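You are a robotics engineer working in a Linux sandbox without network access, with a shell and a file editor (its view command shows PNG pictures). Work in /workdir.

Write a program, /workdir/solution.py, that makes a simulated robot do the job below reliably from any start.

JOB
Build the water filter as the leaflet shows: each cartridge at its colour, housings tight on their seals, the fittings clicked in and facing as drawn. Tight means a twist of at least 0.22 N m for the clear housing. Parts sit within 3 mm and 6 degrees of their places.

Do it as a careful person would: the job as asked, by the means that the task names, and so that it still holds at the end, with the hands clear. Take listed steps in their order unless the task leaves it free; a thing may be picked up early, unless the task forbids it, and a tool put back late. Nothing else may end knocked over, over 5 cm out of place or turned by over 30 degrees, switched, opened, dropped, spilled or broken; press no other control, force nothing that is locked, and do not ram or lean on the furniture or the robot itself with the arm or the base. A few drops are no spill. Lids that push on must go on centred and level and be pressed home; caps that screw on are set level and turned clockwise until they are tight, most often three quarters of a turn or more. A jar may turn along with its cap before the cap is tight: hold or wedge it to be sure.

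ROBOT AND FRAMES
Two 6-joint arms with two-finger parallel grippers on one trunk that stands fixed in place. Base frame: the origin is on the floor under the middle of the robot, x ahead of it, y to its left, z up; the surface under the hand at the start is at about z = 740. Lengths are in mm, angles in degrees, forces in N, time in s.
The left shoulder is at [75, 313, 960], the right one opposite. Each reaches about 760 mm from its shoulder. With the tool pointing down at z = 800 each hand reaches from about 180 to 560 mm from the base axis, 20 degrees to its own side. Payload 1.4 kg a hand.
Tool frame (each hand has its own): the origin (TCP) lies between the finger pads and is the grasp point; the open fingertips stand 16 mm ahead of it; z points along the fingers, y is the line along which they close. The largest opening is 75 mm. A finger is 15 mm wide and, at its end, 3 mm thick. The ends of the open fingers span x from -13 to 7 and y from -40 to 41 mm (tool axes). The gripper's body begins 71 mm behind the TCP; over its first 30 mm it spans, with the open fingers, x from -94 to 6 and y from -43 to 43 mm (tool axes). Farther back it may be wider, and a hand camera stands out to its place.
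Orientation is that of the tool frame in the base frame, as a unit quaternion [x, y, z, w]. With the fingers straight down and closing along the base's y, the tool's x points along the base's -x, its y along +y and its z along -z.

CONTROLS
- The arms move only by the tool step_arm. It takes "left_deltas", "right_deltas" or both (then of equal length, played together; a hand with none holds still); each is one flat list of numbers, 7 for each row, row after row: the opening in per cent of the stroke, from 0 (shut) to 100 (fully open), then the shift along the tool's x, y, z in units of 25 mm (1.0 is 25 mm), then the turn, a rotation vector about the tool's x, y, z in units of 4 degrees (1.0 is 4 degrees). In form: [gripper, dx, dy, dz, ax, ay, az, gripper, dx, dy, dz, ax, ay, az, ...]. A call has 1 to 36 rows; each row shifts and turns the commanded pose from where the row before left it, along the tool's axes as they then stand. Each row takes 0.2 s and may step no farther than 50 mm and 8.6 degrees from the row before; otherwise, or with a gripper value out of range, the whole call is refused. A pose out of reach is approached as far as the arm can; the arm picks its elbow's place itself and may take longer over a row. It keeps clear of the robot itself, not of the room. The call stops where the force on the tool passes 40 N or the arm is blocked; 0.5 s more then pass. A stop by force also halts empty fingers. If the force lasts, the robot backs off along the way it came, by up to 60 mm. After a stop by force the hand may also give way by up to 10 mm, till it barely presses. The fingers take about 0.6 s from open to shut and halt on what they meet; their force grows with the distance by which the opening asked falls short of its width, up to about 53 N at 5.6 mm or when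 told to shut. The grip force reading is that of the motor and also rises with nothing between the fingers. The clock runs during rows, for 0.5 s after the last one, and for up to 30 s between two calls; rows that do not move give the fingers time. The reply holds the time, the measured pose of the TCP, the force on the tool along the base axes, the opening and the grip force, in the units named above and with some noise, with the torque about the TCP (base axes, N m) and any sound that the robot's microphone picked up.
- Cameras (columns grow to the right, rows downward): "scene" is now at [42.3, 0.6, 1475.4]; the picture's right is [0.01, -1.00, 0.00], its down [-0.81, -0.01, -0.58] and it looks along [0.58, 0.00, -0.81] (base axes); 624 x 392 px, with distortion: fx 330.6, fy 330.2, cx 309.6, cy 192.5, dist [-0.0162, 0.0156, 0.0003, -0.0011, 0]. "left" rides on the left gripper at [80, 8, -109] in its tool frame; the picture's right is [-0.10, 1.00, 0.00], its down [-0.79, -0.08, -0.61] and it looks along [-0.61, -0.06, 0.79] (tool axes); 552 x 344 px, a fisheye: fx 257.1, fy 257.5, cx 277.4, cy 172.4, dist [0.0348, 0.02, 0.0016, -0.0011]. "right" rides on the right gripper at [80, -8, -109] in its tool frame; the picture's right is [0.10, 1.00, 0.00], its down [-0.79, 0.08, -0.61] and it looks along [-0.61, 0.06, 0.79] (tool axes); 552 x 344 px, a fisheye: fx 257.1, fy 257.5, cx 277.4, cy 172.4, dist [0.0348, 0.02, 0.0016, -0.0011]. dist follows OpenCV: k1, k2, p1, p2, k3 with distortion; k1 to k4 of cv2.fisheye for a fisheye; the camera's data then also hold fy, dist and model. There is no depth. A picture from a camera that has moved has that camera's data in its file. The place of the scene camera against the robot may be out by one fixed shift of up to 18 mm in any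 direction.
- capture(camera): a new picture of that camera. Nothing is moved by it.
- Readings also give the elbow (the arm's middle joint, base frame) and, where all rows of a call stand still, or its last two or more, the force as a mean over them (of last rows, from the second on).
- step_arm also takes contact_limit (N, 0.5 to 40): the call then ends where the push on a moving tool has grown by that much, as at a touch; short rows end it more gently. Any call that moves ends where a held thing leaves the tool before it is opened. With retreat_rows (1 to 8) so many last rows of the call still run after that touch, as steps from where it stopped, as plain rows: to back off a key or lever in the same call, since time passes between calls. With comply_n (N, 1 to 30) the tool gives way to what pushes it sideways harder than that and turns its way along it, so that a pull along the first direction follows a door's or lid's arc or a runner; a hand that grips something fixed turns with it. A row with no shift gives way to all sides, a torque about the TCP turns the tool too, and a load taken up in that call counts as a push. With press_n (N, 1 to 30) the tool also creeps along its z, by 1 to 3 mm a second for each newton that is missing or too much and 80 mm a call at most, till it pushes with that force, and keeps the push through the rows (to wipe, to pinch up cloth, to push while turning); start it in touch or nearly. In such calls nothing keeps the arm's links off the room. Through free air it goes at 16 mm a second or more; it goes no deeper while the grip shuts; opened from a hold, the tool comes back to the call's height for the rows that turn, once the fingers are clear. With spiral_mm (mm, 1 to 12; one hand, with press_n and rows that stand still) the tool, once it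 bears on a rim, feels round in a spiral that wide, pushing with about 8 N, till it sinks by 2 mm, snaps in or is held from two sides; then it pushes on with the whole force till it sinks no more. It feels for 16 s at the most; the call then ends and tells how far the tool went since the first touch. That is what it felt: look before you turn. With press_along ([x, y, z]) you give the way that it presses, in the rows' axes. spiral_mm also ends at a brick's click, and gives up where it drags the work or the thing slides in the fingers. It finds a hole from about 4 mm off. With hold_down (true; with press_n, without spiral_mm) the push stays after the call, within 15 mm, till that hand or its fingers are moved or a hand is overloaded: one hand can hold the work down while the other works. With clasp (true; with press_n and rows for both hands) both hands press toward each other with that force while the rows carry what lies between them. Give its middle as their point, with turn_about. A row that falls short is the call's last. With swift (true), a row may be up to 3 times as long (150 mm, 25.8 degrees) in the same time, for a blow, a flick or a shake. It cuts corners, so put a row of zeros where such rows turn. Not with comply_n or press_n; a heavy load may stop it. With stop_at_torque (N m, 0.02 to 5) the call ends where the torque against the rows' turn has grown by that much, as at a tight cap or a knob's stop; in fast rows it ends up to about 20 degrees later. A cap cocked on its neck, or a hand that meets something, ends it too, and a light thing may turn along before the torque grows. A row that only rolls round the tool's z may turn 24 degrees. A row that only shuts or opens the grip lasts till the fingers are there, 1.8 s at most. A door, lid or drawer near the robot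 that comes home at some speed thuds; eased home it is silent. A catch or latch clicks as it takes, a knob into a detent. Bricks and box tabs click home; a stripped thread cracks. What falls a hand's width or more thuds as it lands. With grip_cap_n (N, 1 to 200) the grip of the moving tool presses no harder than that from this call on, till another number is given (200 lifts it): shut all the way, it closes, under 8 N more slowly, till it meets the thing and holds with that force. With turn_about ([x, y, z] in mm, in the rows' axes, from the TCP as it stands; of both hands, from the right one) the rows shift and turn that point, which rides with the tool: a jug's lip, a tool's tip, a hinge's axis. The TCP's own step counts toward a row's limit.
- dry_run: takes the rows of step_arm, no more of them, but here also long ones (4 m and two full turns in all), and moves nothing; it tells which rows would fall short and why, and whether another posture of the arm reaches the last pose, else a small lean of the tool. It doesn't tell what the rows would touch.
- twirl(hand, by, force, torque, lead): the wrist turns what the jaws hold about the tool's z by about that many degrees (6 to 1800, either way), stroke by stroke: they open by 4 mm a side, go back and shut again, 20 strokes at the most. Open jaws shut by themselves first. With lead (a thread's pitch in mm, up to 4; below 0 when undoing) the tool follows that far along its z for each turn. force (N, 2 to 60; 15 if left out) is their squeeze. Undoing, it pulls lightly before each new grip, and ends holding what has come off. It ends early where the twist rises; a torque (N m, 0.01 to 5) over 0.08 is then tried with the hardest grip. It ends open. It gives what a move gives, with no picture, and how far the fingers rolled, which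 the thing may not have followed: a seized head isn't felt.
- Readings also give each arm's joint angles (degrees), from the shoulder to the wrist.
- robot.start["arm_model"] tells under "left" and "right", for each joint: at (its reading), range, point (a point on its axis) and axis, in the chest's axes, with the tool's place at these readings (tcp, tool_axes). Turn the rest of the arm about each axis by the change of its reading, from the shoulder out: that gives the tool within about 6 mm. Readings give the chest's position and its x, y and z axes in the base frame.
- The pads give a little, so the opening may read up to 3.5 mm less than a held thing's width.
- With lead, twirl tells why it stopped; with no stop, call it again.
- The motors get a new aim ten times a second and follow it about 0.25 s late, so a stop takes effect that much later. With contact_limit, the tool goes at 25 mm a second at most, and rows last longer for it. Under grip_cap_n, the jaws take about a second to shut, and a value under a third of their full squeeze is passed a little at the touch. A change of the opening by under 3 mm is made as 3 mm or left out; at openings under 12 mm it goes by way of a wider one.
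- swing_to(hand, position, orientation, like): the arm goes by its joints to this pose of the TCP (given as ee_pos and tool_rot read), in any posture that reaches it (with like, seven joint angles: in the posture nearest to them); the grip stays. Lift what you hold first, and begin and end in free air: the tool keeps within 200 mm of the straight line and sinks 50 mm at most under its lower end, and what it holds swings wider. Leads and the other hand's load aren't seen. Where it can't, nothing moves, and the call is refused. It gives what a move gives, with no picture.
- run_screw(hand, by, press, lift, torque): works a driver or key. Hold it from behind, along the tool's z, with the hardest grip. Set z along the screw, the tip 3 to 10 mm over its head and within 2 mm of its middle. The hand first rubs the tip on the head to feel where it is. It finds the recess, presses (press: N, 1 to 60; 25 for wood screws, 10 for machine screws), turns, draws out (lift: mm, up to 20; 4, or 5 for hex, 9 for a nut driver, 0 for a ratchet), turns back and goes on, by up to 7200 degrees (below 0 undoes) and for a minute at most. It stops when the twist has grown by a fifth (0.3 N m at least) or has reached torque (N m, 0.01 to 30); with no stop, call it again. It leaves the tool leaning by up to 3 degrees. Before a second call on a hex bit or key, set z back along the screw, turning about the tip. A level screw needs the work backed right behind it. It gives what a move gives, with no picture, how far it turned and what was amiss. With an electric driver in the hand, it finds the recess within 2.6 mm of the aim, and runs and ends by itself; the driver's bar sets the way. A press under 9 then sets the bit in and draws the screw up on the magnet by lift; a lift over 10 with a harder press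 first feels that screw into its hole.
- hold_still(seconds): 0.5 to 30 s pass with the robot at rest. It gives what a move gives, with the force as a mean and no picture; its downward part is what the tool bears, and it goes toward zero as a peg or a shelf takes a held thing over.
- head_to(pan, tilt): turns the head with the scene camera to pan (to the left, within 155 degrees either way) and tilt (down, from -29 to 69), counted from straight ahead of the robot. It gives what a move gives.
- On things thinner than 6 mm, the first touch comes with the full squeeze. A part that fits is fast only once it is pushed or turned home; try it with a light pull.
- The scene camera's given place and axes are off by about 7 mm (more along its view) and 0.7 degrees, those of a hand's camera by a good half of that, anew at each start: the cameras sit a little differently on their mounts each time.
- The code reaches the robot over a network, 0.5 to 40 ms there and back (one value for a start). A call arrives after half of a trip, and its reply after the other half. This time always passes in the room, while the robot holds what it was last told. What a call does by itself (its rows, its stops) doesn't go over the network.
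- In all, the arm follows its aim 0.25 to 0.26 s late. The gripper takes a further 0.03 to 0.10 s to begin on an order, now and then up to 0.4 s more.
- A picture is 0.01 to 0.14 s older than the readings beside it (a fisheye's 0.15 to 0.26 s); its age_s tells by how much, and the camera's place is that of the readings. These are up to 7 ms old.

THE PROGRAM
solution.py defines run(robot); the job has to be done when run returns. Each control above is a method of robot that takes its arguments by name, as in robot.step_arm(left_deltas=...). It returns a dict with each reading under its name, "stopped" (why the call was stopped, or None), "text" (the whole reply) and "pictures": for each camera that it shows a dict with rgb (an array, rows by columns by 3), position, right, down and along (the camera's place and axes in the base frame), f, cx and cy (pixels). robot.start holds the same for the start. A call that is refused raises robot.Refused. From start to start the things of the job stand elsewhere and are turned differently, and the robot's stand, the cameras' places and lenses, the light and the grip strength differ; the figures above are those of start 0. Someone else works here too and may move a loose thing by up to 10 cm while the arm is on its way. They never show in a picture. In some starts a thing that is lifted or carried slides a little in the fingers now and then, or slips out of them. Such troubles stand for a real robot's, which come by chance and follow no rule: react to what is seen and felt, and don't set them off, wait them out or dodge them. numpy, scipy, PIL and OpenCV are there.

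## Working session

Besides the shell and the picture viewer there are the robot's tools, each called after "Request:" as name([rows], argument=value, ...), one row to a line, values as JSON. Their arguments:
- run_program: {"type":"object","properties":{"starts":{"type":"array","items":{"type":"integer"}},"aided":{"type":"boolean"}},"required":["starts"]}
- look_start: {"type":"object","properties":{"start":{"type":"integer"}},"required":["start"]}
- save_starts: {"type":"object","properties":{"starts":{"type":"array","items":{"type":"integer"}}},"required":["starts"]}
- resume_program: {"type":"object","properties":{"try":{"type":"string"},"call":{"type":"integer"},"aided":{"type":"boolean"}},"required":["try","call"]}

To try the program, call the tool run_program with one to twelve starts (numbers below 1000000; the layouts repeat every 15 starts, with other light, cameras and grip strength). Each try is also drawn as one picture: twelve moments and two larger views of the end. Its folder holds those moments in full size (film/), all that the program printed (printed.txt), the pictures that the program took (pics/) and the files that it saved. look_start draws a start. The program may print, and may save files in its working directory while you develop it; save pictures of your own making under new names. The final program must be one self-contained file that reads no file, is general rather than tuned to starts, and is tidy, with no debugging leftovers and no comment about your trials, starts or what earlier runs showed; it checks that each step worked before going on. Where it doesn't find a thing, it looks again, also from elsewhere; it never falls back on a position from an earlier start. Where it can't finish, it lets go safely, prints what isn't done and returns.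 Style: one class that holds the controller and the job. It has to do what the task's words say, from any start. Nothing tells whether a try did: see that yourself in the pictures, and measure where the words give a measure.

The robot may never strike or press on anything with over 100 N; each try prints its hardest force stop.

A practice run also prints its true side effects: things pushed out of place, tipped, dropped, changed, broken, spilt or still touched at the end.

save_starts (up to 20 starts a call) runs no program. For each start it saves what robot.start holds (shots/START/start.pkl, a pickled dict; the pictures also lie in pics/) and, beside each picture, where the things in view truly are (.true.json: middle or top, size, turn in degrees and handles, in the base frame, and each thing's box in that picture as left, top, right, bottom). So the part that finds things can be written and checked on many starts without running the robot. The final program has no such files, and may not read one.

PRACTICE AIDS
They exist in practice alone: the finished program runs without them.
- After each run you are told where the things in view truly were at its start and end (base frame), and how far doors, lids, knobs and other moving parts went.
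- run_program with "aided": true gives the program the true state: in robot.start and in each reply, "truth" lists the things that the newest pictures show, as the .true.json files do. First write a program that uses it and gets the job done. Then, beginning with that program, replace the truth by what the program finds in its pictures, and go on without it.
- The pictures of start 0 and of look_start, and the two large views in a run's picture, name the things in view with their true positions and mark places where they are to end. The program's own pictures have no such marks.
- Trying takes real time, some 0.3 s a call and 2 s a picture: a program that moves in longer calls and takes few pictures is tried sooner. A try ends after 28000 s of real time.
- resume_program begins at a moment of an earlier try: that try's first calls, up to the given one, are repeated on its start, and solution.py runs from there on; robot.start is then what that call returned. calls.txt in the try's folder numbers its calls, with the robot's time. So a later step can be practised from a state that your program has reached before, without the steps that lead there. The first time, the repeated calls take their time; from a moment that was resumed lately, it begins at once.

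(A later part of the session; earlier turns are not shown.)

```bash
cd /workdir; cat src/m_class.py
```

```text
class Trouble(Exception):
    """A step did not work."""


class Stopped(Trouble):
    """The robot ended a move early."""


class Unreachable(Trouble):
    """An arm cannot get where it would have to."""


class FilterBuilder:
    def __init__(self, robot):
        self.robot = robot
        self.arms = {hand: make_arm(robot.start, hand) for hand in ("left", "right")}
        self.sightings = []
        self.things = {name: upright(480, y, TABLE, -90) for name, y in (("base", 0), ("left", 340), ("right", -340))}
        self.surveyed = {}
        self.parts = []
        self.heard = ""
        self.read(robot.start)

    # ------------------------------------------------------------ moving

    def read(self, reply):
        self.reply = reply
        self.heard += reply.get("heard") or ""
        for arm in self.arms.values():
            joints = np.array(reply[arm.name + "_joint angles"])[JOINTS]
            T, J = jacobian(arm, joints)
            finer = np.linalg.solve(J[:3] @ J[:3].T + 12 * np.eye(3), reply[arm.name + "_ee_pos"] - T[:3, 3])
            joints = joints + J[:3].T @ finer
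            arm.way = np.where(np.abs(joints - arm.joints) > .15, np.sign(joints - arm.joints), arm.way)
            arm.joints, arm.width = joints, reply[arm.name + "_width"]

    def true_joints(self, arm):
        return arm.joints + misreading(arm.errors, weight_torques(arm, arm.joints), arm.way)

    def tool(self, arm):
        """Where the tool truly is."""
        return chain(arm.true, self.true_joints(arm))[0]

    def readings_for(self, arm, poses):
        """What the joints will read when the tool is at each of these poses."""
        joints, out = self.true_joints(arm), []
        for T in poses:
            joints, miss = solve(arm.true, T, joints)
            if miss > 3:
                raise Unreachable(f"the {arm.name} arm cannot reach {T[:3, 3].round()}")
            out.append(joints - misreading(arm.errors, weight_torques(arm, joints), arm.way))
        return out

    def send(self, arm, aims, rest=0, **options):
        """Plays the motors' aims, given as joint angles."""
        rows, last = [], chain(arm, arm.aim)[0]
        for aim in aims:
            for T in between(last, chain(arm, aim)[0], 45, 8):
                step = gap(np.eye(4), inverse(last) @ T)
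                rows.append([arm.opening / .75, *step[:3] / 25, *step[3:] / 4])
                arm.aim, last = aim, T
        rows += [[arm.opening / .75, 0, 0, 0, 0, 0, 0]] * rest
        for i in range(0, len(rows), 36):
            deltas = {arm.name + "_deltas": np.ravel(rows[i:i + 36]).tolist()}
            self.read(self.robot.step_arm(**deltas, **options))
            if self.reply["stopped"]:
                why = self.reply["stopped"]
                self.relax(arm)
                raise Stopped(why)
        if np.abs(arm.aim - arm.joints).max() > 16:
            self.relax(arm)
            raise Stopped(f"the {arm.name} arm does not follow")

    def relax(self, arm):
        """Puts the motors' aim where the arm is."""
        T = chain(arm, arm.joints)[0]
        arm.aim = arm.joints
        self.read(self.robot.swing_to(hand=arm.name, position=T[:3, 3].tolist(),
                                      orientation=Rotation.from_matrix(T[:3, :3]).as_quat().tolist()))

    def follow(self, arm, poses, push=0, sway=0, rest=0, **options):
        """Leads the tool through the poses, making up for friction, pushing down and swaying the wrist."""
        aims, last, way = [], arm.joints, np.zeros(6)
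        push -= arm.held.kind.weight if arm.held else 0
        point = arm.held.in_hand[:3, 3] if arm.held else np.zeros(3)
        for i, joints in enumerate(self.readings_for(arm, poses)):
            joints[3:5] += sway * np.array([-np.sin(i), .7 * np.cos(i)])
            way = np.clip(way + (joints - last) / .15, -1, 1)
            aims.append(joints + FRICTION * way + pushing_lag(arm, joints, point, push))
            last = joints
        self.send(arm, aims, rest, **options)

    def move(self, arm, *poses, step=30, turn=6, **options):
        path = [self.tool(arm)]
        for T in poses:
            path += between(path[-1], T, step, turn)
        self.follow(arm, path[1:], **options)

    def settle(self, arm, T, within=.6, height=2.5, about=(0, 0, 0), tries=10):
        """Creeps up on the pose until the tool's point about is there, at last with the wrist alone."""
        for attempt in range(tries + 1):
            now, J = jacobian(arm.true, self.true_joints(arm))
            error = np.r_[carry(T, about) - carry(now, about), gap(now, T)[3:]]
            miss = np.linalg.norm(error[:2])
            if attempt == tries or (miss < within and abs(error[2]) < height and np.abs(error[3:]).max() < 1.2):
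                return miss
            J = lever(carry(now, about) - now[:3, 3]) @ J
            weights = np.array([1, 1, within / height, .5, .5, .5])
            for free in ([3, 4, 5], [0, 3, 4, 5], [0, 2, 3, 4, 5], [0, 1, 2, 3, 4, 5]):
                step = np.zeros(6)
                step[free] = np.linalg.lstsq((J * weights[:, None])[:, free], error * weights, rcond=None)[0]
                if np.linalg.norm((error - J @ step) * weights) < .8 * within:
                    break
            step, way, lag = np.clip(step, -2, 2), np.sign(step), arm.aim - arm.joints
            onward = np.clip(lag * way, .7 * FRICTION, FRICTION + 1.5) * way
            self.send(arm, [np.where(np.abs(step) > .03, arm.joints + step + onward, arm.joints + .5 * lag)], rest=1)

    def grip(self, arm, opening, force=200):
        arm.opening = float(np.clip(opening, 0, 75))
        self.send(arm, [], rest=2, grip_cap_n=force)

    # ------------------------------------------------------------ keeping clear

    def solids(self, but=None):
        """The parts that stand about, as upright cylinders (x, y, z0, z1, r)."""
        return [solid for part in self.parts if part is not but and part.state in ("loose", "set")
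                for solid in stand(part.pose, part.kind.solids)]

    def clearance(self, points, but=None):
        """The least distance of these points from the side walls, the table and all that is on it."""
        least = min(points[:, 2].min() - TABLE, HALF_ROOM - np.abs(points[:, 1] - self.things["base"][1, 3]).max())
        for name, size in SIZES.items():
            outside = np.abs(carry(inverse(self.things[name]), points)) - size
            least = min(least, (np.linalg.norm(np.maximum(outside, 0), axis=1) + np.minimum(outside.max(1), 0)).min())
        for x, y, z0, z1, r in self.solids(but) + stand(self.things["base"], BASE_SOLIDS):
            a, b = np.hypot(points[:, 0] - x, points[:, 1] - y) - r, np.maximum(points[:, 2] - z1, z0 - points[:, 2])
            least = min(least, (np.hypot(np.maximum(a, 0), np.maximum(b, 0)) + np.minimum(np.maximum(a, b), 0)).min())
        return least

    def ground(self, point):
        """The fixture under this point (None for the bare table) and the height of its top."""
        for name, size in SIZES.items():
            if np.all(np.abs(carry(inverse(self.things[name]), point))[:2] < size[:2]):
                return name, TABLE + size[2]
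        return None, TABLE

    def reaches(self, arm, poses, bent=36):
        """Whether the arm takes all these poses with its elbow so far bent and room left in every joint."""
        joints = np.array([0, 35, 80, 20, 90, 0.0])
        for T in poses:
            joints, miss = solve(arm.true, T, joints)
            if miss > .5 or joints[2] < bent or np.abs(joints[:, None] - arm.limits).min() < 4 or meets_trunk(arm, joints):
                return False
        return True

    def highest(self, arm, T, level):
        """T raised to the level, or as near to it as the arm reaches."""
        for z in np.arange(level, T[2, 3], -15):
            if self.reaches(arm, [shifted(T, (z - T[2, 3]) * UP)]):
                return shifted(T, (z - T[2, 3]) * UP)
        return T

    def travel(self, arm, goal):
        """Goes up, across and down to the goal, as low as is clear with what the hand holds."""
        self.relax(arm)
        here, points = self.tool(arm), gripper_points(max(arm.width, arm.opening))
        if arm.held:
            points = np.r_[points, carry(arm.held.in_hand, bulk(arm.held.kind))]
        best = 4, None
        for rise, detour in sorted(product(range(0, 260, 20), (0, 70, 140)), key=sum):
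            level = max(here[2, 3], goal[2, 3]) + rise
            lane = []
            for T in (here, goal):
                inward = (arm.points[0] - T[:3, 3]) * (1, 1, 0)
                by = np.clip(np.linalg.norm(inward) - 300, 0, detour)
                lane.append(shifted(T, (level - T[2, 3]) * UP + by * unit(inward)))
            if not self.reaches(arm, [lane[0], nudge(lane[0], gap(*lane) / 2), lane[1]]):
                continue
            route = [self.highest(arm, here, level), *lane, self.highest(arm, goal, level)]
            room = min(self.clearance(carry(T, points)) for a, b in zip(route, route[1:]) for T in between(a, b, 20))
            if room > best[0]:
                best = room, route
            if room > 20:
                break
        route = best[1]
        if route is None:
            raise Unreachable(f"the {arm.name} arm has no clear way to {goal[:3, 3].round()}")
        if route[0][2, 3] - here[2, 3] > 10:
            self.move(arm, route[0])
        self.move(arm, *route[1:])
        if route[-1][2, 3] - goal[2, 3] > 1:
            self.move(arm, goal, step=20)

    def park(self, arm):
        self.travel(arm, tool_at((320, 430 * arm.side, 1000), 20 * arm.side, 30))

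    # ------------------------------------------------------------ seeing

    def picture(self, camera):
        return self.robot.capture(camera=camera)["pictures"][camera]

    def look(self, arm):
        self.send(arm, [], rest=1)
        tool = self.tool(arm)
        view = make_view(self.picture(arm.name), tool @ arm.seat)
        view.hidden = gripper_cover(view, tool, arm.width)
        return view

    def overview(self):
        picture = self.picture("scene")
        camera = pose(picture["position"])
        camera[:3, :3] = Rotation.from_matrix(np.transpose([picture[k] for k in ("right", "down", "along")])).as_matrix()
        return make_view(picture, camera)

    def viewpoint(self, arm, target, distance, yaw=0, pitch=10, lean=0):
        """The tool pose that shows the target clear of the fingers, from that far."""
        T = tool_at((0, 0, 0), yaw, pitch, lean)
        return shifted(T, target - carry(T, arm.camera[:3, 3] + distance * unit((-.33, -.04 * arm.side, .94))))

    def inspect(self, arm, target, turn=0, nearest=220):
        """A picture of the target from as steeply above as the arm safely gets."""
        yaw, points = heading(target - arm.points[0]) + turn, gripper_points(75)
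        for distance, pitch in sorted(product(range(nearest, 400, 30), range(0, 60, 10)), key=lambda c: c[0] + 4 * c[1]):
            T = self.viewpoint(arm, target, distance, yaw, pitch)
            if T[2, 3] > TABLE + 190 and self.clearance(carry(T, points)) > 25 and self.reaches(arm, [T], 45):
                self.travel(arm, T)
                return self.look(arm)
        raise Unreachable(f"the {arm.name} hand cannot look at {target.round()}")

    def search(self, view, model, T, span, step, yaws, spread, keep=5, lifts=(0,), reaches=(6, 4, 3, 2, 2)):
        """The best fit of the model near T."""
        poses = scan(view, model, [nudge(T, (0, 0, z, 0, 0, yaw)) for yaw in yaws for z in lifts], span, step, keep)
        return max((fit([view], model, guess, spread, reaches) for guess in poses), key=lambda found: found.hits)

    def survey(self):
        """Finds the base and the boards with the scene camera, and follows any that has been moved since."""
        missing = dict(SIZES)
        for head in (None, (0, 45), (20, 55), (-20, 55)):
            if head:
                self.read(self.robot.head_to(pan=head[0], tilt=head[1]))
            view = self.overview()
            for name in list(missing):
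                before = self.surveyed.get(name, self.things[name])
                found = self.search(view, FIXTURES[name], before, 170, 5, range(-32, 33, 4), (10, 10, .01, .01, .01, 5))
                self.say("survey", name, found.share, gap(before, found.pose))
                if found.share < .3:
                    continue
                del missing[name]
                if name not in self.surveyed or np.abs(gap(before, found.pose) * (1, 1, 0, 0, 0, 2)).max() > 16:
                    self.surveyed[name] = upright(*found.pose[:2, 3], TABLE, heading(found.pose[:3, 0]))
                    self.shift_fixture(name, self.surveyed[name] @ inverse(before))
            if not missing:
                return
        if len(self.surveyed) < len(SIZES):
            raise Trouble("the base and both boards are not all in sight")

    def shift_fixture(self, name, change):
        for part in self.parts:
            if self.ground(part.pose[:3, 3])[0] == name:
                part.pose = change @ part.pose
        self.things[name] = change @ self.things[name]

    def seat_camera(self, arm):
        """Finds how the camera sits on the hand from the outline of the fingers."""
        self.move(arm, tool_at((330, 300 * arm.side, 990), 0, 15), tool_at((450, 300 * arm.side, 1000), 0, 60), rest=1)
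        view, model = make_view(self.picture(arm.name), arm.camera), finger_model(arm.width)
        spread, rest = (3, 3, 3, .35, .35, .35), np.eye(4)
        tries = [fit([view], model, pose((.8 * a, b, .6 * a)), spread, (4, 3), rest)
                 for a, b in product((-10, -5, 0, 5, 10), repeat=2)]
        found = fit([view], model, max(tries, key=lambda f: f.hits).pose, spread, (3, 2, 2), rest)
        self.sightings.append(sighting(arm, arm.camera, found, None))
        calibrate(list(self.arms.values()), self.sightings, self.things)

    def sight(self, arm, name, x, distance, yaw, pitch, lean):
        """Looks at the base or a board from one more side and improves the calibration."""
        T = self.things[name]
        target = carry(T, (x * arm.side, -10, 20))
        self.move(arm, self.viewpoint(arm, target, distance, yaw * arm.side, pitch, lean * arm.side))
        view = self.look(arm)
        view.joints, view.way = arm.joints, arm.way
        found = self.search(view, FIXTURES[name], T, 42, 3, (-6, -3, 0, 3, 6), (20, 20, 20, 5, 5, 5), 8, (-15, 0, 15),
                            (10, 8, 6, 4, 3, 2, 2))
        self.say("sight", name, found.share, found.count)
        if found.share > .35:
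            self.sightings.append(sighting(arm, view.camera, found, name))
            calibrate(list(self.arms.values()), self.sightings, self.things)
        return view

    def get_bearings(self):
        """Calibrates both arms against the base and the boards, and finds the parts."""
        self.sightings, views = [], {}
        for arm in self.arms.values():
            self.move(arm, tool_at((260, 440 * arm.side, 990)))
        self.survey()
        for hand, arm in self.arms.items():
            self.seat_camera(arm)
            views[hand] = [self.sight(arm, name or hand, *place) for name, *place in CALIBRATION_VIEWS][-4:]
            self.move(arm, tool_at((260, 440 * arm.side, 990)))
        self.say("misfits", np.round([s.misfit for s in self.sightings], 1))
        for hand, arm in self.arms.items():
            if sum(s.arm is arm and s.misfit < 8 for s in self.sightings) < 8:
                raise Trouble(f"the {hand} hand's pictures do not agree")
            for view in views[hand]:
                joints = view.joints + misreading(arm.errors, weight_torques(arm, view.joints), view.way)
                view.camera = chain(arm.true, joints)[0] @ arm.seat
        self.take_stock(views)
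```

```bash
cd /workdir; sed -n 1,330p src/n_job.py
```

```text
    def colour_of(self, views, T):
        """The colour of a cartridge at this pose."""
        colours = []
        for view in views:
            pixels = project(view, carry(T, spaced(20 * UP, 85 * UP, 12)))
            colours += list(sample(view.rgb, pixels[None])[0][in_sight(view, pixels)])
        r, g, b = np.median(colours, 0) + 5 if colours else (0, 0, 0)
        return "orange" if r > 1.9 * g else "black" if g < 55 else "white"

    def find(self, kind, views, poses, span, doubted=()):
        """The best seen part of this kind that is not known yet and lies like one of these poses, or None."""
        guesses = [T for view in views[-3:] for T in scan(view, kind.model, poses, span, 2.5, min(6 + 2 * len(poses), 40))]
        fits = [fit(views, kind.model, T, leeway(kind, T, 4, 2 + 2 * fallen(T), 5, 8), (4, 3, 2, 2)) for T in guesses]

        def merit(found):
            doubts = sum(np.linalg.norm(carry(found.pose, middle(kind)) - spot) < 12 for spot in doubted)
            return found.hits * found.share / (1 + doubts)

        for found in sorted(fits, key=merit, reverse=True):
            centre = carry(found.pose, middle(kind))
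            taken = any(np.linalg.norm(carry(part.pose, middle(part.kind))[:2] - centre[:2]) < 15
                        for part in self.parts if part.state == "loose" or part.state == "set" and part.kind is kind)
            if found.share < .35 or found.count < 40 or taken:
                continue
            if "cartridge" not in kind.name or self.colour_of(views, found.pose) in kind.name:
                self.say("found", kind.name, found.share, found.count, centre, tilt(found.pose))
                return found.pose
        return None

    def take_stock(self, views):
        """Finds each step's part on its board; one that does not show there counts as lost."""
        self.parts = []
        for name, _ in STEPS:
            kind = KINDS[name]
            board = self.things[kind.hand]
            poses = [board @ upright(0, 0, kind.rest, yaw) @ pose(turn=(0, kind.droop, 0))
                     for yaw in ((0,) if kind.round else (-15, 0, 15))]
            T = self.find(kind, views[kind.hand], poses, 170)
            part = Record(kind=kind, pose=board, state="lost", home=None, doubted=[], turned=0)
            if T is not None:
                part.pose, part.state, part.home = T, "loose", inverse(board) @ standing(kind, T)
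            self.parts.append(part)

    def attitudes(self, kind, x, y):
        """The poses in which a part may have come to rest about that place."""
        ground = max(self.ground((x, y, 0))[1], TABLE + 6)
        levels = {ground, TABLE + kind.rest, TABLE + HOLDER_TOP}
        if ground > TABLE + HOLDER_TOP:
            levels = {TABLE, ground, TABLE + NECK_TOP}
        poses = [upright(x, y, z, yaw) @ pose(turn=(0, kind.droop, 0))
                 for z in levels for yaw in range(0, 1 if kind.round else 360, 15)]
        step = 6 if np.ptp(kind.model[:, 2]) > 80 else 15
        return poses + [lying(kind, x, y, ground, yaw, roll) for roll in kind.rolls for yaw in range(0, 360, step)]

    def seek(self, arm, part):
        """Looks for a lost part around where it last was, then around its board and around the base."""
        kind, last = part.kind, part.pose[:3, 3]
        for x, y in (last[:2], self.things[arm.name][:2, 3], self.things["base"][:2, 3]):
            views, name = [], self.fixture_near(upright(x, y, TABLE))
            for ahead, turn in ((100, 0), (-100, -20), (0, 20)):
                with suppress(Unreachable):
                    view = self.inspect(arm, np.array([x + ahead, y, TABLE + 20]), turn * arm.side, 320)
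                    view.camera = self.things[name] @ inverse(self.landmark(view, name)) @ view.camera
                    views.append(view)
            T = self.find(kind, views, self.attitudes(kind, x, y), 190, part.doubted)
            if T is not None:
                if "cartridge" in kind.name and fallen(T) and T[:2, 2] @ (carry(T, middle(kind)) - last)[:2] < 0:
                    T = T @ pose(2 * middle(kind), (180, 0, 0))    # its ends look alike, but it falls away from its foot
                part.pose, part.state = T, "loose"
                part.doubted.append(carry(T, middle(kind)))
                return
        raise Trouble(f"the {kind.name} is not to be found")

    def fixture_near(self, T):
        return min(SIZES, key=lambda name: np.max(np.abs(carry(inverse(self.things[name]), T[:3, 3])) - SIZES[name]
                                                  - 1000 * UP))

    def landmark(self, view, name, held=None):
        """The pose of the base or a board as this picture shows it; if too little shows, the pose known so far."""
        T, model = self.things[name], FIXTURES[name]
        view.solids = self.solids() + (stand(held.pose, held.kind.solids) if held else [])
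        if name == "base":
            model = np.concatenate([model, *(put(inverse(T) @ part.pose, part.kind.model) for part in self.parts
                                             if part.state == "set" and "cartridge" in part.kind.name)])
        play = lever(T[:3, 3] - view.camera[:3, 3]) * (2.5, 2.5, 2, .4, .4, .4)
        found = fit([view], model, T, play @ play.T + np.diag([2, 2, 0, 0, 0, .3]), (8, 6, 4, 3, 2, 2))
        self.say("landmark", name, found.share, found.count, gap(T, found.pose))
        view.drawn = (model, found.pose)
        if found.count > 60 and found.share < .3:
            raise Trouble(f"the {name if name == 'base' else name + ' board'} is not where it was")
        return found.pose if found.count > 15 and found.share > .35 else T

    def lies_flat(self, part):
        """Whether the part lies on its side with nothing but the table under it."""
        return abs(tilt(part.pose) - 90) < 15 and all(self.ground(p)[0] is None for p in carry(part.pose, bulk(part.kind)))

    def locate(self, part, views):
        """Refines a loose part's pose from these pictures, as the last one sees it."""
        kind, view, flat = part.kind, views[-1], not part.kind.round and self.lies_flat(part)
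        view.landmark = self.landmark(view, self.fixture_near(part.pose))
        change = view.landmark @ inverse(views[0].landmark)
        part.pose, views[0].camera = change @ part.pose, change @ views[0].camera
        if flat:
            part.pose = lying(kind, *carry(part.pose, middle(kind))[:2], TABLE, heading(part.pose[:3, 0]),
                              90 * np.sign(part.pose[2, 1]))
        spread = leeway(kind, part.pose, 3, 1.5, .5 if flat else 4, 4)
        span, yaws = (21, (-10, -5, 0, 5, 10)) if fallen(part.pose) else (9, (0,))
        view.solids = self.solids(part)
        guess = self.search(view, kind.model, part.pose, span, 1.5, yaws, spread, 2 + len(yaws)).pose
        found = fit(views, kind.model, guess, spread, (3, 2, 2), part.pose)
        share = fit([view], kind.model, found.pose, spread, (2, 2)).share
        self.say("locate", kind.name, share, gap(part.pose, found.pose), tilt(found.pose))
        self.show(view, [(kind.model, found.pose), view.drawn], "locate")
        if share < .36:
            part.state = "lost"
            raise Trouble(f"the {kind.name} is not where it was")
        part.pose = found.pose

    def check_hold(self, arm, view):
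        """Makes sure that the hand has its part, and sees how it sits there."""
        part, kind, tool = arm.held, arm.held.kind, self.tool(arm)
        part.pose = tool @ part.in_hand
        if not self.holds(arm):
            raise Trouble(f"the {kind.name} is not in the hand")
        if arm.width < kind.width - 6:    # a squashed seal
            return
        model = np.r_[kind.model, kind.stem]
        about_grip = lever(part.pose[:3, 3] - carry(part.pose, kind.grip))
        play = about_grip @ np.kron(np.eye(2), tool[:3, :3]) * (1.5, .6, 1.5, .7, 1.5, .7)
        found = fit([view], model, part.pose, play @ play.T, (4, 3, 2, 2))
        ahead = unit(tool[:3, 2] * (1, 1, 0))
        ways = np.c_[np.r_[-UP, 0, 0, 0], np.r_[ahead, 0, 0, 0], about_grip[:, 3:] @ np.c_[tool[:3, 1], ahead]]
        slid = found
        for slides in (product(range(0, 25, 3), (-3, 0, 3), range(-10, 11, 5), (0,)),
                       product((0,), (0,), (0,), (-9, -6, -3, 3, 6, 9))):
            tries = [fit([view], model, nudge(slid.pose, ways @ by), play @ play.T, (3, 2)) for by in slides]
            slid = max(slid, *tries, key=lambda f: f.hits)
        if slid.hits > 1.25 * found.hits + 4:
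            self.say("slid", found.share, slid.share)
            play = np.c_[play, ways * (8, 1, 5, 4)]
            found = fit([view], model, slid.pose, play @ play.T, (3, 2, 2, 2), part.pose)
        self.say("in hand", found.share, found.count, gap(part.pose, found.pose), arm.width)
        self.show(view, [(model, found.pose)], "held")
        part.pose, part.in_hand = found.pose, inverse(tool) @ found.pose

    def check_set(self, arm, part, place):
        """Looks at the part on its place. Returns its pose and its seat."""
        kind, view = part.kind, self.look(arm)
        base = self.landmark(view, "base")
        seat = base @ place
        view.solids = self.solids(part)
        lies, spread = [seat], (1.5, 1.5, 2, 1, 1, .01 if kind.round else 3)
        if kind.name == "seal":
            view.solids += stand(base, BASE_SOLIDS)
            lies += [seat @ upright(0, 0, 0, yaw) @ pose(at, (0, angle, 0)) for yaw in range(0, 360, 45)
                     for at, angle in (((0, 0, 6), 13), ((3, 0, 8), 18), ((3, 0, 14), 0))]
            spread = (1.5, 1.5, 1, 2, 2, .01)
        elif kind.name == "housing":
            lies += [shifted(seat, z * UP) for z in (-THREAD_DEPTH, THREAD_DEPTH)]
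        found = max((fit([view], kind.model, T, spread, (4, 3, 2, 2)) for T in lies), key=lambda f: f.hits * f.share)
        self.say("stands", found.share, found.count, gap(seat, found.pose))
        self.show(view, [(kind.model, found.pose), view.drawn], "after")
        if found.share < .3:
            part.state = "lost"
            raise Trouble(f"the {kind.name} is not on its place")
        return found.pose, seat

    # ------------------------------------------------------------ taking

    def holds(self, arm):
        kind = arm.held.kind
        return (23 if kind.name == "seal" else kind.width - 6) < arm.width < kind.width + 5

    def hold_pose(self, kind, T, yaw, pitch):
        """The tool's pose for holding a part that is at T."""
        if kind.round:
            return tool_at(carry(T, kind.grip), yaw, pitch) @ pose((0, 0, -kind.depth))
        return T @ tool_at(kind.grip, 90, pitch) @ pose((0, 0, -kind.depth))

    def backed_off(self, tool, by=50):
        return shifted(tool @ pose((0, 0, -by)), .2 * by * UP)

    def room_for(self, part, gape, tools):
        """How far the open hand stays from other things, its fingertips aside."""
        points = gripper_points(gape)
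        return min(self.clearance(carry(tool, points[points[:, 2] < -11]), part) for tool in tools)

    def best_yaw(self, arm, part, T, pitch, rise):
        """The best way to face a part at T with the hand at this pitch, and its cost."""
        ahead, options = heading(T[:3, 3] - arm.points[0]), []
        for turn in range(-56, 57, 8) if part.kind.round else (0,):
            tool = self.hold_pose(part.kind, T, ahead + turn, pitch)
            poses = [self.backed_off(tool), self.backed_off(tool, 25), tool, shifted(tool, rise * UP)]
            room = self.room_for(part, part.kind.gape, poses)
            if room > 2:
                options.append((abs(turn) / 10 + max(0, 15 - room) ** 2 / 8, ahead + turn, poses))
        for bent, extra in ((58, 0), (50, 3), (38, 8)):
            for cost, yaw, poses in sorted(options, key=lambda option: option[0]):
                if self.reaches(arm, poses, bent):
                    return cost + extra, yaw
        return np.inf, None

    def plan(self, arm, part, goal):
        """How the hand is to hold the part where it is and at its goal, or at a stop on the way there."""
        kind, options = part.kind, []
        if not fallen(part.pose):
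            T = standing(kind, part.pose)
            for i, pitch in enumerate(kind.pitches):
                there, put_yaw = self.best_yaw(arm, part, goal, pitch, kind.entry + 22)
                here, pick_yaw = self.best_yaw(arm, part, T, pitch, 40) if there < np.inf else (np.inf, 0)
                if here < np.inf:
                    hold = inverse(T) @ self.hold_pose(kind, T, pick_yaw, pitch)
                    options.append(Record(cost=here + there + i, hold=hold, pitch=pitch, yaw=put_yaw, stop=None))
        return min(options, key=lambda option: option.cost) if options else self.detour(arm, part)

    def stops(self, arm, part):
        """Where a part that the hand cannot take as it is may be put down, the most helpful first."""
        kind, T = part.kind, part.pose
        spots = [(x, y * arm.side) for x, y in FREE_SPOTS]
        turns = sorted(range(-165, 181, 15), key=abs)
        if kind.round:
            yield from (upright(x, y, TABLE, heading((x, y) - arm.points[0, :2]) - 90 + turn)
                        for x, y in spots for turn in turns[:9])
        elif part.home is not None and (self.lies_flat(part) or not fallen(T)):
            home = self.things[arm.name] @ part.home
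            off = 999 if fallen(T) else abs(wrap(heading(T[:3, 0]) - heading(home[:3, 0])))
            yield from (home @ upright(0, 0, 0, turn) for turn in turns if abs(turn) < max(off - 20, 1))
        if fallen(T):
            yield from (lying(kind, x, y, TABLE, heading((x, y) - arm.points[0, :2]) - 90 * side + turn, -90 * side)
                        for turn in turns for x, y in spots for side in [1 if kind.round or T[2, 1] < 0 else -1])

    def detour(self, arm, part):
        """A hold and a stop that bring the part nearer to standing as drawn."""
        kind = part.kind
        if kind.round:
            upward = (UP + .05 * unit(arm.points[0] - part.pose[:3, 3])) @ part.pose[:3, :3]
            part.pose = part.pose @ upright(0, 0, 0, heading(upward) + 90)
        T = part.pose if fallen(part.pose) else standing(kind, part.pose)

        def suits(tool):
            poses = [self.backed_off(tool), tool, shifted(tool, 40 * UP)]
            return tool[2, 2] < -.45 and self.room_for(part, kind.gape, poses) > 2 and self.reaches(arm, poses, 45)

        tools = [self.off_ground(T @ tool_at(kind.grip, facing, pitch) @ pose((0, 0, -kind.depth)))
                 for facing in (90, 270) for pitch in range(-175, 181, 5)]
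        tools = [tool for tool in tools if suits(tool)]
        for stop in self.stops(arm, part):
            if kind.round or fallen(stop):
                if self.clearance(carry(stop, bulk(kind)) + 12 * UP, part) < 10:
                    continue
            for here, there in sorted(((tool, stop @ inverse(T) @ tool) for tool in tools),
                                      key=lambda pair: max(pair[0][2, 2], pair[1][2, 2])):
                if suits(there) and self.reaches(arm, [shifted(nudge(here, gap(here, there) * share), 60 * UP)
                                                       for share in (0, .5, 1)]):
                    return Record(hold=inverse(T) @ here, yaw=None, stop=stop)
        raise Unreachable(f"the {kind.name} cannot be reached")

    def off_ground(self, tool):
        """The tool's pose, raised as far as its fingertips need."""
        lowest = carry(tool, FINGER_EDGE[1:3])[:, 2].min()
        return shifted(tool, max(0, self.ground(tool[:3, 3])[1] - lowest) * UP)

    def grasp(self, arm, part, goal):
        """Closes the hand on the part, in a way that suits its goal too."""
        kind = part.kind
        arm.opening = kind.gape
        views = [self.inspect(arm, carry(part.pose, middle(kind) if fallen(part.pose) else kind.solids[0][3] / 2 * UP))]
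        self.locate(part, views)
        way = part.way = self.plan(arm, part, goal)
        self.say("plan", kind.name, "lean", tilt(part.pose @ way.hold @ pose(turn=(180, 0, 0))), way.yaw,
                 way.stop is not None and (way.stop[:3, 3].round(), round(tilt(way.stop)), heading(way.stop[:3, 0]).round()))
        self.travel(arm, self.backed_off(part.pose @ way.hold))
        self.locate(part, views + [self.look(arm)])
        T = part.pose if fallen(part.pose) else standing(kind, part.pose)
        tool = self.off_ground(T @ way.hold)
        self.move(arm, self.backed_off(tool, 10), step=12)
        self.move(arm, tool, step=5)
        miss = self.settle(arm, tool, .7)
        if miss > 4:
            raise Trouble(f"the hand does not get to the {kind.name}")
        self.grip(arm, 0, kind.squeeze)
        self.say("gripped", miss, gap(tool, self.tool(arm)), arm.width, self.reply[arm.name + "_finger_force"])
        part.origin, part.in_hand, part.state, arm.held = T, inverse(self.tool(arm)) @ T, "held", part
        part.in_hand[1, 3] -= carry(part.in_hand, kind.grip)[1]
        self.send(arm, [arm.joints])
        if not self.holds(arm):
            raise Trouble(f"the hand has missed the {kind.name}")
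        part.doubted = []

    def lift(self, arm):
        self.move(arm, shifted(self.tool(arm), 32 * UP), step=4)
        self.check_hold(arm, self.look(arm))

    # ------------------------------------------------------------ putting

    def tool_for(self, arm, T):
        """The tool's pose that brings the held part to T."""
        part = arm.held
        tool = T @ inverse(part.in_hand)
        if part.kind.round and part.way.yaw is not None:
            tool = T @ upright(0, 0, 0, wrap(part.way.yaw + 90 - heading(tool[:3, 1]))) @ inverse(part.in_hand)
        return tool

    def height(self, arm, seat):
        """How high the held part is over the seat."""
        return (self.tool(arm) @ arm.held.in_hand)[2, 3] - seat[2, 3]

    def aim_at(self, arm, goal):
        """Looks at the held part and at what is under it. Returns the part's seat: its goal as seen from here."""
        view, name = self.look(arm), self.fixture_near(goal)
        self.check_hold(arm, view)
        seat = self.landmark(view, name, arm.held) @ inverse(self.things[name]) @ goal
        self.show(view, [view.drawn, (arm.held.kind.model, arm.held.pose)], "hover")
        return seat

    def bring(self, arm, goal):
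        """Carries the held part to just over its goal. Returns its seat."""
        kind = arm.held.kind
        self.travel(arm, self.tool_for(arm, shifted(goal, (kind.entry + 26) * UP)))
        if kind.name == "seal":
            self.move(arm, self.tool_for(arm, shifted(goal, 21 * UP)), step=4, rest=3)
        else:
            self.check_hold(arm, self.look(arm))
            self.move(arm, self.tool_for(arm, shifted(goal, (kind.entry + 13) * UP)), step=6)
        return self.aim_at(arm, goal)

    def sink(self, arm, line, depth):
        """Lets the held part straight down from the tool pose line. Tells whether it got that deep."""
        for down in (*np.arange(6, depth, 4), depth + 2):
```

```bash
cd /workdir; sed -n 331,620p src/n_job.py
```

```text
            self.move(arm, shifted(line, -down * UP), step=1.3, rest=1)
            if self.tool(arm)[2, 3] > line[2, 3] - down + 3.5:
                break
        for push in (0, *arm.held.kind.pushes):
            if push:
                self.follow(arm, [self.tool(arm)], push=push, rest=2)
            short = depth - (line[2, 3] - self.tool(arm)[2, 3]) + FLEX * push
            self.say("  sink", push, short, gap(line, self.tool(arm))[:2], self.F(arm), self.tr(arm.held.kind.name))
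            if short < 3:
                return np.linalg.norm(gap(line, self.tool(arm))[:2]) < 8
        return False

    def lower(self, arm, goal):
        """Lets the held part down on its goal, feeling about for the way in where it lands on a rim."""
        kind, seat = arm.held.kind, self.bring(arm, goal)
        axes = upright(0, 0, 0, heading(self.tool(arm)[:3, 2]))
        for hop in HOPS:
            line = self.tool_for(arm, shifted(seat, carry(axes, (*np.multiply(hop, kind.hop), kind.entry + 3))))
            self.move(arm, line, step=4)
            miss = self.settle(arm, line, .25 * kind.hop, 2, arm.held.in_hand[:3, 3])
            self.say("over", hop, miss, self.height(arm, seat) - kind.entry, self.tr(kind.name))
            if self.sink(arm, line, min(kind.entry, 14) + 3):
                break
            self.send(arm, [arm.joints])
            self.move(arm, shifted(self.tool(arm), (kind.entry + 7 - self.height(arm, seat)) * UP), step=3)
            seat = self.aim_at(arm, goal)
        else:
            raise Trouble(f"the {kind.name} does not go on")
        if kind.entry > 30:
            line = self.tool_for(arm, shifted(seat, 12 * UP))
            self.move(arm, line, step=6)
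            self.settle(arm, line, .8, 3, arm.held.in_hand[:3, 3], 5)
            self.sink(arm, line, 12)
        self.follow(arm, [self.tool(arm)], push=3, rest=2)
        self.say("seated", self.height(arm, seat), self.F(arm), self.tr(kind.name))
        if self.height(arm, seat) > 7:
            raise Trouble(f"the {kind.name} does not go all the way down")

    def put_down(self, arm, T):
        """Leaves the held part loose at T, in its holder or on a level top."""
        if arm.held.kind.round or fallen(T):
            self.travel(arm, self.tool_for(arm, shifted(T, 35 * UP)))
            self.check_hold(arm, self.look(arm))
            self.move(arm, self.tool_for(arm, shifted(T, 12 * UP)), step=6)
            self.sink(arm, self.tool_for(arm, shifted(T, 12 * UP)), 12)
        else:
            self.lower(arm, T)
            T = T @ pose((0, 0, 7), (0, arm.held.kind.droop, 0)) @ pose((0, 0, -7))
        self.let_go(arm, T, "loose")

    def lay_seal(self, arm, goal):
        """Works the held seal down over its neck."""
        seat = self.bring(arm, goal)
        start = np.clip(self.height(arm, seat), 13, 18)
        self.settle(arm, self.tool_for(arm, shifted(seat, start * UP)), .6, 2.5, arm.held.in_hand[:3, 3], 5)
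        self.say("over", gap(seat, self.tool(arm) @ arm.held.in_hand), self.tr("seal"))
        self.follow(arm, [self.tool_for(arm, shifted(seat, z * UP)) for z in np.linspace(start, 4.5, 19)], sway=.55)
        self.move(arm, self.tool_for(arm, shifted(seat, 4 * UP)), rest=1)

    def ease_seal(self, arm, part, T, seat):
        """Draws the edge of a seal that rests on its neck outwards, then presses both its sides down."""
        circle = carry(T, 25.2 * spokes(72) + 4 * UP)
        spot = circle[np.argmin(np.linalg.norm((circle - seat[:3, 3])[:, :2], axis=1) - .3 * circle[:, 2])]
        outward = unit((spot - seat[:3, 3]) * (1, 1, 0))
        if np.linalg.norm(gap(seat, T)[:2]) > 1.2 or tilt(T) > 15:
            self.stroke(arm, part.way, 0, spot - outward, -3 * UP, 7 * outward - 5 * UP)
        self.stroke(arm, part.way, 47, carry(seat, 12 * UP), -11 * UP)
        arm.opening = part.kind.gape
        self.move(arm, self.backed_off(self.hold_pose(part.kind, seat, part.way.yaw, part.way.pitch)), step=10, rest=2)

    def stroke(self, arm, way, opening, spot, *shifts):
        """Sets the fingertips, so far open, down on the spot and leads them to these shifts from it."""
        tool = tool_at(spot, way.yaw, way.pitch) @ pose(-FINGERTIP)
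        self.grip(arm, opening)
        self.move(arm, shifted(tool, 25 * UP), step=12)
        self.move(arm, shifted(tool, 4 * UP), step=5)
        self.settle(arm, shifted(tool, 4 * UP), .7, 2, FINGERTIP)
        self.move(arm, *(shifted(tool, by) for by in shifts), step=1.2, rest=1)
        self.say("stroked", self.tr("seal"), self.F(arm))
        self.move(arm, shifted(self.tool(arm), 25 * UP), step=8)

    def click_home(self, arm):
        """Pushes the held fitting down harder and harder. Tells whether it was heard to click."""
        tool = self.tool(arm)
        with suppress(Stopped):
            for force in range(8, 37, 4):
                if "snap" not in self.heard:
                    self.follow(arm, [tool], push=force, rest=2)
                    self.say("push", force, gap(tool, self.tool(arm)), self.F(arm), self.tr(arm.held.kind.name), self.heard)
        self.send(arm, [arm.joints], rest=1)
        return "snap" in self.heard

    def let_go(self, arm, T, state):
        part = arm.held
        self.grip(arm, part.kind.gape)
        part.pose, part.state, arm.held = T, state, None
        self.move(arm, self.backed_off(self.tool(arm)), step=12)

    # ------------------------------------------------------------ screwing

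    def strokes_for(self, part):
        """The hand, pitch and range of yaw that give the longest stroke about a housing's axis."""
        options = []
        for arm, pitch in product(self.arms.values(), (30, 37, 44, 51)):
            ahead, run = heading(part.pose[:3, 3] - arm.points[0]), []
            for yaw in ahead + np.arange(-50, 51, 10):
                tool = self.hold_pose(KNOB, part.pose, yaw, pitch)
                poses = [tool, self.backed_off(tool, 30)]
                run = run + [yaw] if self.reaches(arm, poses, 55) and self.room_for(part, KNOB.gape, poses) > 9 else []
                if len(run) > 3:
                    options.append((len(run) - pitch / 20 + (arm.name == "right"), arm, pitch, run[-1], run[0]))
        if not options:
            raise Trouble("no hand can turn the housing")
        return max(options, key=lambda option: option[0])[1:]

    def twist(self, arm, poses):
        """Turns the held knob through these poses. Tells whether the twist ended it."""
        try:
            self.follow(arm, poses, push=3, rest=1, stop_at_torque=TIGHT_TORQUE)
        except Stopped as why:
            if "torque" not in str(why):
                raise
            return True
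        return False

    def screw_tight(self, part):
        """Turns the housing clockwise by its knob until it is tight twice running. Returns the hand that did it."""
        arm, pitch, first, last = self.strokes_for(part)
        self.say("strokes", arm.name, pitch, first, last)
        self.clear_way(arm)
        arm.opening = KNOB.gape

        def at(yaw, lift=0):
            return shifted(self.hold_pose(KNOB, part.pose, yaw, pitch), lift * UP)

        def yaw_now():
            return first + wrap(heading(self.tool(arm)[:3, 1]) - 90 - first)

        self.locate(part, [self.inspect(arm, carry(part.pose, 90 * UP))])
        self.travel(arm, self.backed_off(at(first), 30))
        top = part.pose[2, 3] + THREAD_DEPTH * min(part.turned / THREAD_TURN, 1)
        tight, most = 0, part.turned + 2 * THREAD_TURN
        while tight < 2:
            if part.turned > most:
                raise Trouble("the housing does not get tight")
            self.move(arm, at(first), step=5)
            miss = self.settle(arm, at(first), 1.2, 2)
            self.grip(arm, 0)
            self.say("regrip", miss, gap(at(first), self.tool(arm)), arm.width, self.tr("housing"))
            if abs(arm.width - KNOB.width) > 4:
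                raise Trouble("the housing's knob is not in the hand")
            while tight < 2 and yaw_now() > last + 10:
                begin = yaw_now()
                stopped = self.twist(arm, [at(yaw) for yaw in np.arange(begin - 4, min(last, begin - 17), -4)])
                tight = 0 if not stopped else 2 if tight and begin - yaw_now() < 8 else 1
                part.turned += max(begin - yaw_now(), 20 * (not stopped))
                self.say("stroke", begin - yaw_now(), part.turned, tight, self.tr("housing"), self.M(arm), self.heard)
                if not stopped:
                    break
            part.pose[2, 3] = top - THREAD_DEPTH * min(part.turned / THREAD_TURN, 1)
            self.send(arm, [arm.joints])
            self.grip(arm, KNOB.gape)
            if tight < 2:
                self.follow(arm, [at(yaw, 6) for yaw in np.linspace(yaw_now(), first, 15)])
        self.move(arm, self.backed_off(self.tool(arm)), step=12)
        return arm

    # ------------------------------------------------------------ the job

    def clear_way(self, arm):
        """Takes the other hand aside."""
        for other in self.arms.values():
            if other is not arm and self.tool(other)[1, 3] * other.side < 400:
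                self.park(other)

    def put_on(self, arm, part, place):
        """Takes the part from wherever it is to its place and leaves it there."""
        kind, goal = part.kind, self.things["base"] @ place
        self.clear_way(arm)
        if part.state == "lost":
            self.seek(arm, part)
        for _ in range(5):
            in_socket = False
            if part.state == "loose":
                self.grasp(arm, part, goal)
                in_socket = kind.clicks and part.way.stop is None and np.linalg.norm(gap(part.pose, goal)[:3]) < 5
                if not in_socket:
                    self.lift(arm)
            if part.way.stop is None:
                break
            self.put_down(arm, part.way.stop)
        else:
            raise Trouble(f"the {kind.name} cannot be set up again")
        if kind.name == "seal":
            self.lay_seal(arm, goal)
        elif in_socket:
            self.move(arm, self.tool_for(arm, upright(*part.pose[:3, 3], heading(goal[:3, 0]))), turn=1)
        else:
            self.lower(arm, goal)
        if kind.clicks and not self.click_home(arm):
            self.let_go(arm, goal, "loose")
            raise Trouble(f"the {kind.name} does not click")
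        self.let_go(arm, goal, "set")

    def install(self, part, place):
        """Does what is left of one step of the leaflet, and checks it."""
        kind, arm = part.kind, self.arms[part.kind.hand]
        if part.state == "set":
            self.clear_way(arm)
            self.travel(arm, self.backed_off(self.hold_pose(kind, part.pose, part.way.yaw, part.way.pitch)))
        else:
            self.put_on(arm, part, place)
        T, seat = self.check_set(arm, part, place)
        if kind.name == "seal":
            for _ in range(2):
                if T[2, 3] - seat[2, 3] > 3.5 or tilt(T) > 8:
                    self.ease_seal(arm, part, T, seat)
                    T, seat = self.check_set(arm, part, place)
        elif kind.name == "housing" and self.screw:
            T, seat = self.check_set(self.screw_tight(part), part, place @ pose(-THREAD_DEPTH * UP))
        if T[2, 3] - seat[2, 3] > 4.5 and part.turned < .75 * THREAD_TURN:
            raise Trouble(f"the {kind.name} is not all the way down")
        if not kind.round and abs(gap(seat, T)[5]) > 6:
            part.pose, part.state = T, "loose"
            raise Trouble(f"the {kind.name} does not face as drawn")
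        self.say("DONE", kind.name, self.tr(kind.name), self.heard)

    def withdraw(self, arm):
        """Takes the hand up and aside, with its part if it still has it."""
        self.relax(arm)
        self.send(arm, [], rest=3)
        part = arm.held
        if part and not self.holds(arm):
            part.pose, part.state, arm.held = self.tool(arm) @ part.in_hand, "lost", None
            self.grip(arm, part.kind.gape)
        elif not part and arm.opening < 50:
            self.grip(arm, KNOB.gape)
        tool = self.tool(arm)
        self.move(arm, self.highest(arm, tool, min(tool[2, 3] + 120, TABLE + 260)), step=8)
        self.park(arm)

    def persist(self, action, *arguments):
        """Tries the action again and again, each time from a fresh look with the hands aside."""
        for attempt in range(TRIES):
            try:
                if attempt:
                    for arm in self.arms.values():
                        self.withdraw(arm)
                    self.survey()
                return action(*arguments)
            except (Trouble, self.robot.Refused) as why:
                trouble = Trouble(why)
                self.say("TROUBLE", why)
        raise trouble

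    def finish(self):
        """Puts a part that is still held back where it was taken, and the hands aside."""
        for arm in self.arms.values():
            if arm.held and self.holds(arm):
                arm.held.way.yaw = None
                self.put_down(arm, arm.held.origin)
            self.withdraw(arm)

    def next_part(self, name):
        """The part of this kind to take next: the one nearest to the middle."""
        return min((part for part in self.parts if part.kind.name == name and part.state != "set"),
                   key=lambda part: (part.state == "lost", abs(part.pose[1, 3])))

    def build(self):
        todo = list(STEPS)
        try:
            self.persist(self.get_bearings)
            self.checkpoint("s0")
            while todo:
                name, place = todo[0]
                self.heard = ""
                self.persist(self.install, self.next_part(name), pose(place))
                del todo[0]
                self.checkpoint(f"s{len(STEPS) - len(todo)}")
        except Trouble as why:
            print(f"Stopped because {why}. Not done: {', '.join(name for name, _ in todo)}.")
        try:
            self.persist(self.finish)
        except Trouble as why:
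            print(f"The hands are not clear because {why}.")
```

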